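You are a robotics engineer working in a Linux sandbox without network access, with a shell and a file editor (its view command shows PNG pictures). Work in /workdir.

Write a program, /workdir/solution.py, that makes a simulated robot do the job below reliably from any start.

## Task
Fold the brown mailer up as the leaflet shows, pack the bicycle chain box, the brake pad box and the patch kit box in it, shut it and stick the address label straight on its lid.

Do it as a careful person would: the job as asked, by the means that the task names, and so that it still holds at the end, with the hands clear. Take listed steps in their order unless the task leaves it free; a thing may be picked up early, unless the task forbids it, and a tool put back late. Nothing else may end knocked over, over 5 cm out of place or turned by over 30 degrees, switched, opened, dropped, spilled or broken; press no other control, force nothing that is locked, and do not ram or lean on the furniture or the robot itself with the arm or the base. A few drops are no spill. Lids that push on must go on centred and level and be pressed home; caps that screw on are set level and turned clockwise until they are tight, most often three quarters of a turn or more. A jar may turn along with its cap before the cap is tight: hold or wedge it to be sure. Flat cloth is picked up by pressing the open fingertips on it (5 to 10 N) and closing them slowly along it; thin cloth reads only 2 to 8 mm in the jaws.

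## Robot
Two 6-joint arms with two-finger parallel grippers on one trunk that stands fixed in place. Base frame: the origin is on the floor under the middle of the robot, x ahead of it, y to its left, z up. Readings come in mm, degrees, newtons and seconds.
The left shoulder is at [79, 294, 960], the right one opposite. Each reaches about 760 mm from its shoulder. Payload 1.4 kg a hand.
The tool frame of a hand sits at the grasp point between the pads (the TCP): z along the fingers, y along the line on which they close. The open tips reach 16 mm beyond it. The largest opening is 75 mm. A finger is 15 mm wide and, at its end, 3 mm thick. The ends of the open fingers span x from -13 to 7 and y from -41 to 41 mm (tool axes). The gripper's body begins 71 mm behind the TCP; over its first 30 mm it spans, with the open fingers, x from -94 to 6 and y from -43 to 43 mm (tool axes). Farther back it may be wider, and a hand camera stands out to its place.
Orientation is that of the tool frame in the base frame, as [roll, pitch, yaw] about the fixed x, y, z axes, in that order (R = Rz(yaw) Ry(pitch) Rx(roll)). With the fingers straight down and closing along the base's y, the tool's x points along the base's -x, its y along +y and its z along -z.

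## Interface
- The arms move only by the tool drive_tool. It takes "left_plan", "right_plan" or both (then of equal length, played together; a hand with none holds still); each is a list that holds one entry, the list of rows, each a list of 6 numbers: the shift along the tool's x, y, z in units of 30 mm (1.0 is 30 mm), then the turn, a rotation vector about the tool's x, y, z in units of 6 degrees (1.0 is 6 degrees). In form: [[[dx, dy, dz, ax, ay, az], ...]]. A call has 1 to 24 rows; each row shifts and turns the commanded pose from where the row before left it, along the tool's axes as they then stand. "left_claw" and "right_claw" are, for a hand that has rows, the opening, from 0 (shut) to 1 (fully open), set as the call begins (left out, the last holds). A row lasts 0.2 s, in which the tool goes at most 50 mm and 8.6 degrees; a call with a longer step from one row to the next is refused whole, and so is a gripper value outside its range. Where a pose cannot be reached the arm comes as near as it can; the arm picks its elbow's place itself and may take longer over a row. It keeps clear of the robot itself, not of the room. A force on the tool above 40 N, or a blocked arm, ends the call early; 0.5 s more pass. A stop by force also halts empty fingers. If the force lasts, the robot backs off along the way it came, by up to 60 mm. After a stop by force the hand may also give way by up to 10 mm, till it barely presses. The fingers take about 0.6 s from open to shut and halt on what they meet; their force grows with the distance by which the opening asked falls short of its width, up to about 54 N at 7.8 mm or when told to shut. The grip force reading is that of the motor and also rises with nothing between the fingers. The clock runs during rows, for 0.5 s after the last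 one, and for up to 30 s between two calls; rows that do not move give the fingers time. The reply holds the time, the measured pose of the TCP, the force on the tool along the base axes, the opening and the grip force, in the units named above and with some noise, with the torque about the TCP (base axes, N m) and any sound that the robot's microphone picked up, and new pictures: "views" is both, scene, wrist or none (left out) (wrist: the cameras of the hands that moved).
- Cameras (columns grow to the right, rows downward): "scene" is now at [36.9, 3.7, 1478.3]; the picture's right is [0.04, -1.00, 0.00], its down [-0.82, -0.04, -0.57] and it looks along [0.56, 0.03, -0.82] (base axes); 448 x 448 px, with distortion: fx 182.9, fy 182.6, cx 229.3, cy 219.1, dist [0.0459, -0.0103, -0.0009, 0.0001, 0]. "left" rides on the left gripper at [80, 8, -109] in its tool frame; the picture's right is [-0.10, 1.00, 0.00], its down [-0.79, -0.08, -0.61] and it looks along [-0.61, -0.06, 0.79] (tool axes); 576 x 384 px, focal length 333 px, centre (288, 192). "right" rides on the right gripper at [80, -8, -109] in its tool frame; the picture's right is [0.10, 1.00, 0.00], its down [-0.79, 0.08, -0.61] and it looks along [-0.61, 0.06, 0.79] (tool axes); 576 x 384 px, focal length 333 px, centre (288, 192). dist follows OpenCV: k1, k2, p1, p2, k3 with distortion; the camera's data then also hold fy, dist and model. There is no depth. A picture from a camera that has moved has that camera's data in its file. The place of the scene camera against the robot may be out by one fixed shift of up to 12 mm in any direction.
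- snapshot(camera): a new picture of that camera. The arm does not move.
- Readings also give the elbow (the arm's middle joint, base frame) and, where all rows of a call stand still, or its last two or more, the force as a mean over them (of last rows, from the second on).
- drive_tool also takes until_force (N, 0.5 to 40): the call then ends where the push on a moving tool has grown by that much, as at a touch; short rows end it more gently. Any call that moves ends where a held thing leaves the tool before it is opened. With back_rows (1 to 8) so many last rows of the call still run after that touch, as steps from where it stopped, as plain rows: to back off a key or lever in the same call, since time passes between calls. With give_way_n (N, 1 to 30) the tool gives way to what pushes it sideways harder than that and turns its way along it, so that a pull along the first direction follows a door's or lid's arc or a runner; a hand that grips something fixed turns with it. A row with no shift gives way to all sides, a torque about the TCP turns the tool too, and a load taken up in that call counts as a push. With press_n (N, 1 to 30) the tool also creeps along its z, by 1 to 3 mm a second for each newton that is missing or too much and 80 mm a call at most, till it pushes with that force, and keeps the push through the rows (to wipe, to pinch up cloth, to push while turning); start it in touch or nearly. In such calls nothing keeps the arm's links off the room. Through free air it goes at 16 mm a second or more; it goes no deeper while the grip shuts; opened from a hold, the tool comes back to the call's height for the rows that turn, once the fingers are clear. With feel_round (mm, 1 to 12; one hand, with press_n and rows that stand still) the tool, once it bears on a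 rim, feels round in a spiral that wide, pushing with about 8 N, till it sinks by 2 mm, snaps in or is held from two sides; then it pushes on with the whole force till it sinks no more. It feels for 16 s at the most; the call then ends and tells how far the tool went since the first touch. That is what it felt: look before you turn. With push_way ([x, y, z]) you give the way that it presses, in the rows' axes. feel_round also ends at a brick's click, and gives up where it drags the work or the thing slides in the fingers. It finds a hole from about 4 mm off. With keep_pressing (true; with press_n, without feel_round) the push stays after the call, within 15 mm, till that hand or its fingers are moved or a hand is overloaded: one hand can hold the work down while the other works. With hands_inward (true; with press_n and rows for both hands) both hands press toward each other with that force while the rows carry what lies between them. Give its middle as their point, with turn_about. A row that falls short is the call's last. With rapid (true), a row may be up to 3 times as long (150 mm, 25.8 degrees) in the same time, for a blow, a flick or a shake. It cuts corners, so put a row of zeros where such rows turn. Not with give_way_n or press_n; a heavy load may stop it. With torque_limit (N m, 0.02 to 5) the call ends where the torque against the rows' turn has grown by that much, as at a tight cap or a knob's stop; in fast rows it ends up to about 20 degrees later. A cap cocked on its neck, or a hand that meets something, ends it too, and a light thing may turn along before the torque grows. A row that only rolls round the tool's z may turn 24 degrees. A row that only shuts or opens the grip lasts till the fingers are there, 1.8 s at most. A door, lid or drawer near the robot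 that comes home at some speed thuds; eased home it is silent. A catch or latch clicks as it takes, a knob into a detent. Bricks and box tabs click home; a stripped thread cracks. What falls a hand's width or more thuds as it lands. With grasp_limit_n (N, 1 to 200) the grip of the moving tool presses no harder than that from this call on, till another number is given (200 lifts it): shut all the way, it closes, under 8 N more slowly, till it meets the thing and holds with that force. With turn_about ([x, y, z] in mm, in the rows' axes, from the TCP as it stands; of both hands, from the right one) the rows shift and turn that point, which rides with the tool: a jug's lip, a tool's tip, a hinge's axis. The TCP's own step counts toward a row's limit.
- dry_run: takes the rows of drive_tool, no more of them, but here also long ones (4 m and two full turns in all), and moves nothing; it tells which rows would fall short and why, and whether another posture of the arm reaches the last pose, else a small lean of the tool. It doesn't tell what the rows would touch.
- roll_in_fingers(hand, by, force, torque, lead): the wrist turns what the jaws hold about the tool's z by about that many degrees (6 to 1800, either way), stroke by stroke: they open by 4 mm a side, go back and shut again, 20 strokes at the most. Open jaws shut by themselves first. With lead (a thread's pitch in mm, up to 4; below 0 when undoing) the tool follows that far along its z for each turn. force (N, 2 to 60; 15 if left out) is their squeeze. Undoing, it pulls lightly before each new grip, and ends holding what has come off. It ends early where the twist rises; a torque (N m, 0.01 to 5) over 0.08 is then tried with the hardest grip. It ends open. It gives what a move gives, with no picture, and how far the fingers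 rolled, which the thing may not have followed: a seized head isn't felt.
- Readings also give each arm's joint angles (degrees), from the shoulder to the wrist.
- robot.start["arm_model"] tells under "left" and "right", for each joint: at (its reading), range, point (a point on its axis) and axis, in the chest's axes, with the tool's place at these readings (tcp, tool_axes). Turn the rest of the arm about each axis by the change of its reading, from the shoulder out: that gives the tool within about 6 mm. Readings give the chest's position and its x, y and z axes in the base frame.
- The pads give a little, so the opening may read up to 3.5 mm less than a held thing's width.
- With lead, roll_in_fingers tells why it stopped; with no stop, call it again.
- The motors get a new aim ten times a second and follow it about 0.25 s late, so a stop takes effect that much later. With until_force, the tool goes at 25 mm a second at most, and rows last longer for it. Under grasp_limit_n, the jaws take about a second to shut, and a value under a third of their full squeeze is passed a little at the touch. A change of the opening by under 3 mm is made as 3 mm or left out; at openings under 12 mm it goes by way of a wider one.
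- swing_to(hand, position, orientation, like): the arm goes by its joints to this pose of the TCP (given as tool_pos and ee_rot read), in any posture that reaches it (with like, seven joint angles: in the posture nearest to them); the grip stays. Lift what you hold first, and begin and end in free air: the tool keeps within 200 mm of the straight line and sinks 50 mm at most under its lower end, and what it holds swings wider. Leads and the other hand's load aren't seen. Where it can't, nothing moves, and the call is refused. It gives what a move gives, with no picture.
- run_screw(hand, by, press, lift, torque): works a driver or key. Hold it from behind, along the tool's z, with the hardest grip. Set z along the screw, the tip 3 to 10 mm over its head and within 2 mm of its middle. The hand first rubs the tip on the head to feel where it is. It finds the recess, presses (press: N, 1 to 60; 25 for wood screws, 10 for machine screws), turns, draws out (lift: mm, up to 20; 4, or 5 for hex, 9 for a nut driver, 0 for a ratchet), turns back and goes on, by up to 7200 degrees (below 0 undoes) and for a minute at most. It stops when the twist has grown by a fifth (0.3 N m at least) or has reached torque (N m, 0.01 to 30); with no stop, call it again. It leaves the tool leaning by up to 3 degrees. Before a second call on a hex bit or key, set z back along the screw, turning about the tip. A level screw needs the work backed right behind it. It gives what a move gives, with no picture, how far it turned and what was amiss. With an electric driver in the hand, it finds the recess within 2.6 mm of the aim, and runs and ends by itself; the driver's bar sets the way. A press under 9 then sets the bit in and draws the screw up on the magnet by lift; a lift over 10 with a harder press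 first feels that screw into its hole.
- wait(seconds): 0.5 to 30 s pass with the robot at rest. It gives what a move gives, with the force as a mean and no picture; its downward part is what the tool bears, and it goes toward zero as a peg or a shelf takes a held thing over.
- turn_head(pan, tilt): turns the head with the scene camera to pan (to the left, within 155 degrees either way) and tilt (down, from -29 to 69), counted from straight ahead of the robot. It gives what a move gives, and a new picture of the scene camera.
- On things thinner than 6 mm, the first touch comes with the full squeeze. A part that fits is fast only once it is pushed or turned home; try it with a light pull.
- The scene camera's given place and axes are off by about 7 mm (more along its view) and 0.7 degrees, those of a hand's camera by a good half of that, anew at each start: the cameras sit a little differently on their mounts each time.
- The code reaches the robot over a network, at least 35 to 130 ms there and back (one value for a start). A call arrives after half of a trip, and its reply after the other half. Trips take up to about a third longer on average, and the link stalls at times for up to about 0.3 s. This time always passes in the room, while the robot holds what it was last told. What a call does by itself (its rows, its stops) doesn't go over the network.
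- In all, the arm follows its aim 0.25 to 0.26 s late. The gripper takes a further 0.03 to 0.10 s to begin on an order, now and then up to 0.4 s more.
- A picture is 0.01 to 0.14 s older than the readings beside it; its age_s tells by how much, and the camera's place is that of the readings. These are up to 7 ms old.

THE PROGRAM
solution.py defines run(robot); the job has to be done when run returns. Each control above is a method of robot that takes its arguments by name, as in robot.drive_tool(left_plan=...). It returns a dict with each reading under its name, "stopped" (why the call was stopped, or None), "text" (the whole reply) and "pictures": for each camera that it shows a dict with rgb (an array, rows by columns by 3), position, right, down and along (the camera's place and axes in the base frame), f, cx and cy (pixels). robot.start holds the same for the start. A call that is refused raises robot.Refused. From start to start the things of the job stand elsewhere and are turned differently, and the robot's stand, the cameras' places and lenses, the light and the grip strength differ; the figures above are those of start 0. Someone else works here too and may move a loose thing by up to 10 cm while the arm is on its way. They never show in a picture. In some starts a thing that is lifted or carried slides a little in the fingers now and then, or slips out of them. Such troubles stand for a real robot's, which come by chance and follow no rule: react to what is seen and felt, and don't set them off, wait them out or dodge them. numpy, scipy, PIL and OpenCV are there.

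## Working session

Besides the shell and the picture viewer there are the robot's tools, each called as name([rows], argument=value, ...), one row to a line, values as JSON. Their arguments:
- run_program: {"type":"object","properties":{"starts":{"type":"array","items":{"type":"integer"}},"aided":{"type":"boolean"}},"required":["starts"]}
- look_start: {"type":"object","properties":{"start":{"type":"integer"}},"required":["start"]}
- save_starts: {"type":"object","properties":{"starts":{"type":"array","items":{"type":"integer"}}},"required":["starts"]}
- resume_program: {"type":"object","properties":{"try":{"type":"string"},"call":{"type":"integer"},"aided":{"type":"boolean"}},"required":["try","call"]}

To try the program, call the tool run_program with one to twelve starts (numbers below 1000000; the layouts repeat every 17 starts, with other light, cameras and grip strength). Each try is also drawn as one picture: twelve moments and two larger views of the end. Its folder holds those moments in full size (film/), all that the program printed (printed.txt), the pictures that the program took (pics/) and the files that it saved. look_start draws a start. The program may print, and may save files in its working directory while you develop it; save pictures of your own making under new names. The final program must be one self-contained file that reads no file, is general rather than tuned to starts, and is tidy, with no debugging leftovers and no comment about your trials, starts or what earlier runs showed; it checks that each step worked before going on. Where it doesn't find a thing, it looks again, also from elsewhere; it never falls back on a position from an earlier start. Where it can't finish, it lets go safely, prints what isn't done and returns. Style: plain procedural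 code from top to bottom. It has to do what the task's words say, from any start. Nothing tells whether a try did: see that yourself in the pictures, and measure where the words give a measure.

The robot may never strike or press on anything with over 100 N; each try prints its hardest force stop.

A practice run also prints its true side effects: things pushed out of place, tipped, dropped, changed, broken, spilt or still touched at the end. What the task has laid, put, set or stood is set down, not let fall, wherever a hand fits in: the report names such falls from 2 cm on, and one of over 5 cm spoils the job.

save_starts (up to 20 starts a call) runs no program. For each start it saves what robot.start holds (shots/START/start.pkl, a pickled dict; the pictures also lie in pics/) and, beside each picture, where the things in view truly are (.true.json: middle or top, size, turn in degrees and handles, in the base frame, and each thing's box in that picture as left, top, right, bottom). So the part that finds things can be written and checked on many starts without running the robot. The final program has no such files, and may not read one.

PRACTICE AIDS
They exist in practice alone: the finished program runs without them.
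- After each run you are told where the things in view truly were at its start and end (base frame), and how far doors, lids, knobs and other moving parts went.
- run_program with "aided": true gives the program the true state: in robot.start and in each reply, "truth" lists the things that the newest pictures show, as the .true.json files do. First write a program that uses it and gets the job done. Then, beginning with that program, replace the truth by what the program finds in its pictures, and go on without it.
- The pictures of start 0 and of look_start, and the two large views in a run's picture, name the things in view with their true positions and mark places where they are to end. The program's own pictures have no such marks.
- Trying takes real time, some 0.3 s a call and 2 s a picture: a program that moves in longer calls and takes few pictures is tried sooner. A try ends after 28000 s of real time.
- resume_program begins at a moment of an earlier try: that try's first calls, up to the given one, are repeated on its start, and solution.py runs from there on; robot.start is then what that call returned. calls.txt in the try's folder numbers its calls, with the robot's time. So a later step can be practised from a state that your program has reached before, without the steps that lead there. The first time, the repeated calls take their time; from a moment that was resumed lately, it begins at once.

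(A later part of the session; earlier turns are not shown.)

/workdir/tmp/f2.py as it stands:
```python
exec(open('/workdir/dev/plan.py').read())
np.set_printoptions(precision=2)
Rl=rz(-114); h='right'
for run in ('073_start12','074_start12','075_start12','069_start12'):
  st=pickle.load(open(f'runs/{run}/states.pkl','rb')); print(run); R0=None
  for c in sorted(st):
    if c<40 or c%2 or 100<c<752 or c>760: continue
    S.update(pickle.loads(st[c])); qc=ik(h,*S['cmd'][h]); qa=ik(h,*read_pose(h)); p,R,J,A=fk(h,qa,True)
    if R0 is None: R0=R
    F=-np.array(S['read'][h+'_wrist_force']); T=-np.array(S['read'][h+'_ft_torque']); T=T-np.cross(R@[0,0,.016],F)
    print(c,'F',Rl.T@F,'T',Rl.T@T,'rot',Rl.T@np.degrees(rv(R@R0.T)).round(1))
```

```bash
cd /workdir; ls; wc -l final/*; cat mk.sh; cat dev/f2.py; cat dev/f3.py; cat dev/x1.py
```

```text
__pycache__
build.sh
dev
dry_all.sh
final
last.sh
mk.sh
o.sh
outs.sh
pics
runs
seg.sh
shots
solution.py
start0
tmp
  107 final/a_geometry.py
  196 final/b_vision.py
  183 final/c_motion.py
  164 final/d_looking.py
  163 final/e_walls.py
  135 final/f_sides.py
  113 final/g_boxes.py
   55 final/h_lid.py
   70 final/i_label.py
   61 final/j_main.py
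 1247 total
cd /workdir; cat final/[a-z]_*.py "$@" dev/hooks.py > solution.py; python3 -m py_compile solution.py
def main(robot):
    D['strict']=0; D['tries']=3; prepare(robot); work()
def main(robot):
    resume(robot, [('084_start0',367),('084_start7',407),('084_start15',373)]); S['locked']=[]; D['tries']=2
    once('roll_in', lock_side); work('sticking')
ROOT=np.array([6,0,-66.])
def main(robot):
    again(robot,'088_start211',412); hand='right'; D['clicks']=c=S['clicks']; holder='left'
    go(holder, pushing(holder,S['held'][holder],-10*Z),step=8,rest=1); TAB('holder 10',hand,('left','right'))
    grip(hand,13,3); TAB('open',hand)
    def at(y,z,near): return put(hand,(85.3,y,z),side_hand(hand,0,near))
    go(hand,at(15,24,45),at(28,22,50),step=6,rest=1); settle(hand,at(28,22,50)); TAB('there',hand)
    def push(force,claw=None,rest=2,z=12,**k):
        go(hand, pushing(hand, at(28,z,50), -force*Z,ROOT), claw=claw, step=8, rest=rest,**k); TAB('push %d claw %s %s root %s'%(force,claw,k,got(hand,ROOT).round()),hand)
        if S['clicks']>c: raise KeyError('click')
    push(3); push(7); push(2); push(2,0,6,grasp_limit_n=9); push(8); push(12); push(16); push(20); push(24); push(28)
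```

```bash
cd /workdir; cat final/a_geometry.py final/c_motion.py
```

```text
"""Folds the brown mailer, packs the three boxes in it, shuts it and sticks the address label on its lid.

Lengths are in mm, angles in degrees and forces in N. A pose is a pair (position, rotation matrix) in the base frame.
The mailer's frame has its origin on the table under the middle of its floor, x to the right, y to the lid and z up.
Points given for one hand use that frame mirrored, so that x always runs out toward that hand's side.
"""
import math
import re
import cv2
import numpy as np
from scipy.ndimage import map_coordinates
from scipy.optimize import least_squares
from scipy.sparse.csgraph import shortest_path
from scipy.spatial.distance import cdist
from scipy.spatial.transform import Rotation
#: Geometry
X, Y, Z = np.eye(3)
DOWN = np.diag([-1., 1, -1])
TABLE = 750.
CARD = 3.
HANDS = ('left', 'right')
SIDE = {'left': 1, 'right': -1}
OTHER = {'left': 'right', 'right': 'left'}
def cos(a): return math.cos(math.radians(a))
def sin(a): return math.sin(math.radians(a))
def atan(y, x): return math.degrees(math.atan2(y, x))
def norm(v): return float(np.linalg.norm(v))
def unit(v): return np.asarray(v, float)/(norm(v)+1e-12)
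def wrap(a, period=360): return (a+period/2) % period-period/2
def cross(a, b): return np.array([a[1]*b[2]-a[2]*b[1], a[2]*b[0]-a[0]*b[2], a[0]*b[1]-a[1]*b[0]])
def rot_x(a): return np.array([[1, 0, 0], [0, cos(a), -sin(a)], [0, sin(a), cos(a)]])
def rot_y(a): return np.array([[cos(a), 0, sin(a)], [0, 1, 0], [-sin(a), 0, cos(a)]])
def rot_z(a): return np.array([[cos(a), -sin(a), 0], [sin(a), cos(a), 0], [0, 0, 1]])
def turn(v):
    """The rotation matrix of a rotation vector in degrees."""
    return cv2.Rodrigues(np.radians(np.asarray(v, float)))[0]
def turn_of(R): return Rotation.from_matrix(R).as_rotvec(degrees=True)
def between(a, b, share): return a[0]+(b[0]-a[0])*share, a[1]@turn(turn_of(a[1].T@b[1])*share)
def moved(pose, shift): return pose[0]+shift, pose[1]
def backed(pose, distance):
    """The pose drawn back along its fingers."""
    return pose[0]-distance*pose[1][:, 2], pose[1]
#: The arms
JOINT_POINTS = np.array([[60, 300, 919], [80, 300, 960], [80, 300, 1224], [20, 300, 1469], [20, 300, 1543], [20, 300, 1543.]])
JOINT_LOW = np.array([-148, -88, 2, -88, 2, -118.])
JOINT_HIGH = np.array([173, 118, 175, 88, 178, 118.])
JOINT_STIFFNESS = np.array([80, 80, 80, 10.5, 10.5, 10.5])
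JOINT_STICTION = np.array([.2, .3, .2, .3, .3, .3])
TIP = np.array([0, 0, 16.])
def chain(hand, q):
    """The tool's pose, and a point on and the direction of each joint axis, for the joint angles q."""
    s = SIDE[hand]; R = np.eye(3); shift = np.zeros(3); points = []; axes = []
    for point, axis, angle in zip(JOINT_POINTS*[1, s, 1], (-s*Z, Y, Y, Y, -s*X, Y), q):
        points.append(R@point+shift); axes.append(R@axis); step = turn(axes[-1]*angle)
        R = step@R; shift = step@(shift-points[-1])+points[-1]
    return (R@[64, 133.7*s, 1543]+shift, R@rot_x(90*s)), np.array(points), np.array(axes)
def forward(hand, q): return chain(hand, q)[0]
def solve(hand, pose):
    """The joint angles that reach a pose with the elbow up, or come nearest to it, and how many mm the arm could still stretch."""
    p, R = pose; s = SIDE[hand]; wrist = p-166.3*R[:, 2]-44*R[:, 0]-[60, 300*s, 960]
    heading = atan(wrist[1], wrist[0]); fingers = rot_z(-heading)@R[:, 2]
    side = math.degrees(math.acos(np.clip(-s*fingers[1], -1, 1))); pitch = (atan(fingers[0], fingers[2])+72) % 360-72
    out = norm(wrist[:2])-20-74*sin(pitch); up = wrist[2]-74*cos(pitch); upper = 264; fore = math.hypot(60, 245)
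    bend = math.degrees(math.acos(np.clip((out**2+up**2-upper**2-fore**2)/(2*upper*fore), -1, cos(6))))
    shoulder = atan(out, up)-atan(fore*sin(bend), upper+fore*cos(bend)); elbow = bend+atan(60, 245)
    rest = (rot_z(heading)@rot_y(pitch)@rot_x(s*(90-side))).T@R
    return np.array([-s*heading, shoulder, elbow, pitch-shoulder-elbow, side, -s*atan(rest[1, 0], rest[0, 0])]), upper+fore-math.hypot(out, up)
def inverse(hand, pose): return solve(hand, pose)[0]
def finger_points():
    points = []
    for z in (16, 8, 0, -10, -20, -31, -42, -62):
        heel = np.interp(-z, [-16, 0, 20, 33, 42], [-6, -19, -47, -70, -95]); thick = np.interp(-z, [-16, 42, 62], [3, 22, 25])
        points += [(x, y, z) for x in np.linspace(heel, 7, max(2, int((7-heel)/14))) for y in (0, thick)]
    return np.array(points)
FINGER = finger_points()
PALM = np.array([(x, y, z) for x in np.linspace(-95, 8, 6) for y in np.linspace(-43, 43, 5) for z in (-62, -90)])
def arm_parts(hand, pose, width):
    """The arm as a list of convex parts from the fingers to the upper arm, each as points and a radius round them."""
    p, R = pose; along = np.linspace(0, 1, 8)[:, None]
    parts = [(FINGER*[1, s, 1]+[0, s*width/2, 0], 0) for s in (-1, 1)]
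    parts += [(PALM, 0), ([-44, 0, -100]-90*along*Z, 29), (np.array([[20, 0, -112], [53, 0, -112], [86, 8*SIDE[hand], -118]]), 17)]
    parts = [(p+points@R.T, radius) for points, radius in parts]
    _, joints, axes = chain(hand, inverse(hand, pose)); motor = axes[4]*np.sign(axes[4]@cross(joints[4]-joints[3], axes[3]))
    parts.append((joints[4]+motor*(45+33*along[::7]), 36))
    return parts+[(joints[i]+(joints[j]-joints[i])*along*share, radius) for i, j, share, radius in ((3, 4, 1, 38), (2, 3, 1, 38), (2, 1, .55, 45))]
#: The mailer's panels: parent, a point on the crease, the crease's axis and the outline on the flat blank
def mirrored(outline): return [(-x, y) for x, y in outline[::-1]]
def symmetric(half): return half+mirrored(half)
def panel_table():
    panels = {'floor': (None, None, None, symmetric([(88.4, -49.2), (88.4, 49.2)])), 'front': ('floor', (0, -49.2), -X, symmetric([(0.1, -93.8), (5, -95.2), (8.7, -99), (10, -104), (85, -104), (85, -49.2)])), 'back': ('floor', (0, 49.2), X, symmetric([(85, 49.2), (85, 104)])), 'lid': ('back', (0, 104), X, symmetric([(80, 104), (77, 107), (77, 199)])), 'tuck': ('lid', (0, 199), X, symmetric([(72.8, 199), (72.8, 226), (70.3, 236), (63.3, 244.3), (50, 248.2)]))}
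    for hand in HANDS:
        for name, parent, outline in (('front ear', 'front', [(85, -102), (104.4, -101.2), (130, -86), (130, -56.2), (127.5, -52.7), (85, -52.7)]), ('back ear', 'back', [(85, 52.7), (127.5, 52.7), (130, 56.2), (130, 86), (104.4, 101.2), (85, 102)]), ('wing', 'lid', [(77, 107), (80.3, 107), (90.9, 110.1), (102.2, 117.5), (113.8, 132.1), (123.3, 147.6), (123.3, 176.5), (77, 192)]), ('outer', 'floor', [(88.4, -50.7), (143.6, -50.7), (143.6, 50.7), (88.4, 50.7)]), ('top', hand+' outer', [(143.6, -46.7), (150.3, -46.5), (150.3, 46.5), (143.6, 46.7)]), ('inner', hand+' top', [(150.3, -46.5), (203.8, -44), (203.8, 44), (150.3, 46.5)])):
            panels[hand+' '+name] = (parent, (-SIDE[hand]*outline[0][0], 0), SIDE[hand]*Y, mirrored(outline) if hand == 'left' else outline)
    return panels
PANELS = panel_table()
NAMES = list(PANELS)
OUTLINES = [np.array([(x, y, 0.) for x, y in panel[3]]) for panel in PANELS.values()]
def panel_poses(place, angles):
    """Rotations and shifts that take each panel from the flat blank to the room.

    place is (x, y, yaw). angles holds each panel's fold; that of the floor is its tilt about the back crease."""
    level = rot_z(place[2]); tilted = level@rot_x(-angles['floor'])
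    poses = {'floor': (tilted, np.array([place[0], place[1], TABLE+CARD/2])+(level-tilted)@(49.2*Y))}
    for name in NAMES[1:]:
        parent, point, axis, _ = PANELS[name]; R, t = poses[parent]; fold = turn(axis*(angles[name]+angles['floor']*(name == 'back'))); crease = np.array([*point, 0.])
        poses[name] = (R@fold, R@(crease-fold@crease)+t)
    return np.array([R for R, t in poses.values()]), np.array([t for R, t in poses.values()])
#: What the program knows, kept in S. A hand's errors are six joint offsets, a turn and a shift of its camera, and a shift of its arm
S = {}
BOXES = {'bicycle chain box': (2, (95, 45, 20)), 'brake pad box': (0, (70, 42, 18)), 'patch kit box': (1, (75, 38, 20))}
LABEL_SIZE = (85, 60, 0)
LABEL_HEIGHT = 825.5
PARK = {hand: (np.array([230, 300.*SIDE[hand], 960]), rot_z(-30*SIDE[hand])@DOWN) for hand in HANDS}
def require(condition, trouble):
    if not condition: raise RuntimeError(trouble)
def reach(hand, pose):
    """How many degrees a pose leaves to the nearest joint limit, the arm's stretch counted alike; negative if out of reach."""
    q, slack = solve(hand, pose); q = q-S['error'][hand][:6]
    return min(*(q-JOINT_LOW), *(JOINT_HIGH-q), slack/1.5)
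def read_pose(hand): return np.array(S['read'][hand+'_tool_pos'], float), Rotation.from_euler('xyz', S['read'][hand+'_ee_rot'], degrees=True).as_matrix()
def width_of(hand): return S['read'][hand+'_width']
def truly(hand, pose, error=None):
    """Where the hand truly is when it reads this pose."""
    error = S['error'][hand] if error is None else error
    return moved(forward(hand, inverse(hand, pose)+error[:6]), error[12:])
def reading_for(hand, pose):
    """The command that takes the hand to this pose, or as near as its joints allow."""
    error = S['error'][hand]; require(reach(hand, pose) > -20, 'the '+hand+' arm cannot reach there')
    return forward(hand, np.clip(inverse(hand, moved(pose, -error[12:]))-error[:6], JOINT_LOW+.5, JOINT_HIGH-.5))
def pose_of(hand): return truly(hand, read_pose(hand))
def aim_of(hand): return truly(hand, S['command'][hand])
def tip_of(hand, tip=TIP):
    p, R = pose_of(hand)
    return p+R@tip
def with_tip(point, R, tip=TIP): return point-R@tip, R
#: Moving
def note(reply): S['read'] = reply; S['clicks'] += 'click' in reply['text']
def drive(commands, claw=None, **options):
    """Sends the hands through lists of commanded poses, one for each row."""
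    count = max(len(poses) for poses in commands.values()); commands = {hand: (poses+poses[-1:]*count)[:count] for hand, poses in commands.items()}
    for first in range(0, count, 24):
        call = dict(options)
        for hand, poses in commands.items():
            poses = [S['command'][hand]]+poses[first:first+24]
            call[hand+'_plan'] = [[np.r_[R.T@(b-a)/30, turn_of(R.T@T)/6].tolist() for (a, R), (b, T) in zip(poses, poses[1:])]]
            if claw is not None and first == 0: call[hand+'_claw'] = float(np.clip(claw/75, 0, 1))
        note(S['robot'].drive_tool(**call))
        if S['read']['stopped']: return carry_on({hand: poses[first:] for hand, poses in commands.items()})
        short = {hand: float(mm) for hand, mm in re.findall(r'(left|right) hand out of reach.*?short by ([\d.]+) mm', S['read']['text'])}; S['astray'].update(short)
        S['command'].update({hand: poses[first:first+24][-1] if short.get(hand, 0) < 8 else read_pose(hand) for hand, poses in commands.items()})
        require(max(short.values(), default=0) < 8, 'an arm fell short of its pose')
def carry_on(commands):
    """A stop takes both commands back to where the hands are. Where card has only slid from open jaws, the move is finished."""
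    stopped = S['read']['stopped']; wanted = S['command']; S['command'] = {hand: read_pose(hand) for hand in HANDS}
    require('held thing' in stopped and not S['carried'], 'the arm was stopped: '+stopped)
    for hand in S['held']: go(hand, truly(hand, wanted[hand]), step=10)
    row = re.search(r'row (\d+)', stopped); row = int(row[1])-1 if row else -1
    drive({hand: rows_through(hand, [truly(hand, pose) for pose in poses[row:]], 10, 5) for hand, poses in commands.items()})
def rows_through(hand, poses, step, twist):
    rows = []; last = aim_of(hand)
    for pose in poses:
        count = math.ceil(max(norm(pose[0]-last[0])/step, norm(turn_of(last[1].T@pose[1]))/twist, 1e-6))
        rows += [reading_for(hand, between(last, pose, (i+1)/count)) for i in range(count)]; last = pose
    return rows
def go(hand, *poses, step=25., twist=7., rest=0, claw=None, **options):
    """Moves in straight lines through the poses; claw is the opening in mm."""
    rows = rows_through(hand, poses, step, twist)
    drive({hand: rows+rows[-1:]*rest}, claw, **options)
def grip(hand, claw, rows=2, **options): drive({hand: [S['command'][hand]]*rows}, claw, **options)
def pause(seconds): note(S['robot'].wait(seconds=seconds))
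def settle(hand, pose):
    """Corrects the command until the soft arm rests at the pose."""
    for _ in range(3):
        p, R = pose_of(hand); aim = aim_of(hand)
        if norm(pose[0]-p) < .8: return
        require(norm(aim[0]-p) < 40, 'something is in the way of the '+hand+' arm')
        go(hand, (aim[0]+pose[0]-p, pose[1]@R.T@aim[1]))
def sag(hand): return aim_of(hand)[0]-pose_of(hand)[0]
def pushing(hand, pose, force, tip=TIP):
    """The aim that makes the tip, resting at this pose, push with this force."""
    q = inverse(hand, pose); _, points, axes = chain(hand, q)
    bend = np.degrees((axes*np.cross((pose[0]+pose[1]@tip-points)/1000, force)).sum(1)/JOINT_STIFFNESS)
    return forward(hand, q+bend+JOINT_STICTION*np.tanh(bend/.2))
def lag(hand): return inverse(hand, S['command'][hand])-inverse(hand, read_pose(hand))
def track(hand, *poses, limit=16., **options):
    """Follows the poses one by one, leading each by the lag that the load causes, up to about limit newtons."""
    most = np.array([4, 6, 5, 16, 14, 8])
    for pose in poses:
        share = min(1, limit/(norm(S['read'][hand+'_wrist_force'])+1e-9))
        go(hand, forward(hand, inverse(hand, pose)+np.clip(lag(hand)*share, -most, most)), **options)
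def arrive(hand, pose, within=1.2, tries=5, **options):
    """Pushes on until the tip has reached the pose."""
    for _ in range(tries):
        if norm(tip_of(hand)-pose[0]-pose[1]@TIP) < within: return
        track(hand, pose, rest=1, **options)
def ease(hand, *poses, **options):
    """Goes through the poses while the lead fades."""
    lead = lag(hand)
    go(hand, *[forward(hand, inverse(hand, pose)+lead*(1-(i+1)/len(poses))) for i, pose in enumerate(poses)], **options)
def relax(hand):
    """Takes the command back to where the hand is, so that it does not jump when it lets go."""
    go(hand, pose_of(hand), step=10, rest=1)
def withdraw(hand, distance): go(hand, backed(aim_of(hand), distance))
#: Keeping clear of things. A block is a rotation, a middle and half its size
def block(place, size, base=TABLE, offset=0.):
    R = rot_z(place[2])
    return R, np.array([place[0], place[1], base+size[2]/2])+offset*R[:, 1], np.array(size)/2
BODY = [block((0, 0, 0), (160, 160, 1500), 0), block((0, 0, 0), (334, 872, 856), 0), block((60, 290, 0), (128, 76, 986), 0), block((60, -290, 0), (128, 76, 986), 0)]
def mailer_blocks():
    return [(R, R@(outline.max(0)+outline.min(0))/2+t, np.ptp(outline, axis=0)/2+Z*CARD/2) for R, t, outline in zip(*panel_poses(S['place'], S['angles']), OUTLINES)]
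def room_blocks():
    """The table, what stands behind and beside it, and the robot's own body."""
    front, right, left = S['table']
    return [block((front+350, (left+right)/2, 0), (700, 950, 100), TABLE-100), block((front+580, (left+right)/2, 0), (200, 950, 400)), block((600, left+170, 0), (1200, 300, 130)), block((600, left+250, 0), (1200, 300, 450)), *BODY]
def dispenser_blocks():
    if 'label' not in S['things']: return []
    return [block(S['things']['label'], (124, 122, 77), offset=53), block(S['things']['label'], (85, 60, 4), LABEL_HEIGHT-2)]
def fixed_blocks(): return room_blocks()+dispenser_blocks()
def box_blocks(but=None): return [block(place, BOXES[name][1]) for name, place in S['things'].items() if name in BOXES and name != but]
def surroundings(but=None): return fixed_blocks()+box_blocks(but)+(mailer_blocks() if S['place'] is not None else [])
def beads(hand, pose, width):
    """The arm from above its elbow, and what it carries, as points and their radii."""
    *parts, (upper_arm, radius) = arm_parts(hand, pose, width); parts += [(upper_arm[:4], radius), (pose[0]+S['load'][hand]@pose[1].T, 0)]
    return np.vstack([points for points, radius in parts]), np.concatenate([[radius]*len(points) for points, radius in parts])
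def other_arm(hand): return beads(OTHER[hand], pose_of(OTHER[hand]), width_of(OTHER[hand]))
def distance_to(blocks, points, radii=0):
    R, middle, half = map(np.array, zip(*blocks)); beyond = abs((points-middle[:, None])@R)-half[:, None]
    return (np.linalg.norm(beyond.clip(0), axis=2)+beyond.max(2).clip(None, 0)-radii).min()
def gap_between(a, b):
    """The room between two sets of beads, with a margin round the arms' links."""
    (points, radii), (others, other_radii) = a, b
    return (cdist(points, others)-(radii+13*(radii > 30))[:, None]-(other_radii+13*(other_radii > 30))).min()
def joint_path(hand, a, b, step, twist):
    """The poses after a on the way to b, with all joints turning evenly."""
    coarse = [forward(hand, a+(b-a)*share) for share in np.linspace(0, 1, 7)]
    count = math.ceil(6*max(max(norm(q[0]-p[0])/step, norm(turn_of(p[1].T@q[1]))/twist, 1e-3) for p, q in zip(coarse, coarse[1:])))
    return [forward(hand, a+(b-a)*(i+1)/count) for i in range(count)]
def route(hand, goal, width):
    """Joint angles to pass on the way to the goal, chosen to keep clear of everything known."""
    blocks = surroundings(); other = other_arm(hand)
    def cost(a, b):
        arms = [beads(hand, pose, width) for pose in joint_path(hand, a, b, 22, 9)]
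        room = np.array([min(distance_to(blocks, *arm), gap_between(arm, other)+4) for arm in arms])
        return (1+np.exp((14-room.clip(-25))/4)).sum(), room.min()
    start = aim_of(hand); ends = [inverse(hand, start), inverse(hand, goal)]
    if cost(*ends)[1] > 18: return ends
    out = np.array([-50, 60*SIDE[hand], 50]); middle = between(start, goal, .5)
    vias = [via for pose in (start, goal) for via in (backed(pose, 60), moved(pose, 70*Z), moved(pose, out))]+[moved(middle, 110*Z), moved(middle, 2*out), PARK[hand]]
    nodes = ends+[inverse(hand, via) for via in vias if reach(hand, via) > 2]; costs = np.zeros((len(nodes), len(nodes)))
    for i, j in zip(*np.triu_indices(len(nodes), 1)): costs[i, j] = cost(nodes[i], nodes[j])[0]+2
    before = shortest_path(costs, directed=False, indices=1, return_predecessors=True)[1]; path = [0]
    while path[-1] != 1: path.append(before[path[-1]])
    LOG('route', hand, path, min(cost(nodes[i], nodes[j])[1] for i, j in zip(path, path[1:])))
    return [nodes[i] for i in path]
def travel(hand, goal, claw=None):
    """Moves through free air to the goal. The opening is set on the way or, where there is no room for that, at the goal."""
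    early = claw is not None and distance_to(surroundings(), *beads(hand, aim_of(hand), claw)) > 25
    nodes = route(hand, goal, claw if early else width_of(hand)); rows = []
    for a, b in zip(nodes, nodes[1:]):
        rows += [reading_for(hand, pose) for pose in joint_path(hand, a, b, 36, 7.5)]; rows.append(rows[-1])
    if early: drive({hand: rows}, claw, grasp_limit_n=200)
    else: drive({hand: rows})
    if claw is not None and abs(claw-width_of(hand)) > 1.5: grip(hand, claw, 3, grasp_limit_n=200)
def park(*hands):
    """Moves the hands out of the way, and makes sure that the robot holds the command that the program thinks it has."""
    for hand in hands:
        if norm(aim_of(hand)[0]-PARK[hand][0]) > 8: travel(hand, PARK[hand])
        if hand in S['astray'] or norm(sag(hand)) > 14 or norm(turn_of(pose_of(hand)[1].T@aim_of(hand)[1])) > 4:
            p, R = S['command'][hand]; LOG('resync', hand, sag(hand)); S['astray'].discard(hand)
            note(S['robot'].swing_to(hand=hand, position=p.tolist(), orientation=Rotation.from_matrix(R).as_euler('xyz', degrees=True).tolist(), like=S['read'][hand+'_joint angles']))
#: Poses in the mailer's frame, mirrored for the hand
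def axes_for(hand, place=None): return rot_z((S['place'] if place is None else place)[2])*[-SIDE[hand], 1, 1]
def way(hand, v): return axes_for(hand)@np.asarray(v, float)
def spot(hand, point): return np.array([*S['place'][:2], TABLE])+way(hand, point)
def put(hand, point, R, tip=TIP): return with_tip(spot(hand, point), R, tip)
def got(hand, tip=TIP): return (tip_of(hand, tip)-spot(hand, 0*Z))@axes_for(hand)
def facing(hand, fingers, camera):
    """The orientation with the fingers along one direction and the camera on the side of another."""
    z = unit(way(hand, fingers)); y = unit(cross(z, way(hand, camera)))
    return np.array([cross(y, z), y, z]).T
def leaning(hand, yaw, out=0., near=0.):
    """Fingers down, the camera to the front (yaw 0) or outward (yaw 90); then the hand leans outward and to the front."""
    lean = turn([near, out, 0])
    return facing(hand, lean@-Z, lean@[sin(yaw), -cos(yaw), 0])
def finger(hand, R, width, side):
    """The tip, in the tool's frame, of the finger that lies on this side."""
    return TIP+Y*np.sign(R[:, 1]@way(hand, side))*(width/2+1.7)
def nose(hand, R, ahead):
    """The part of the shut fingertips that is foremost in this direction."""
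    return TIP+[7, 3, 0]*np.tanh(3*way(hand, ahead)@R)
```

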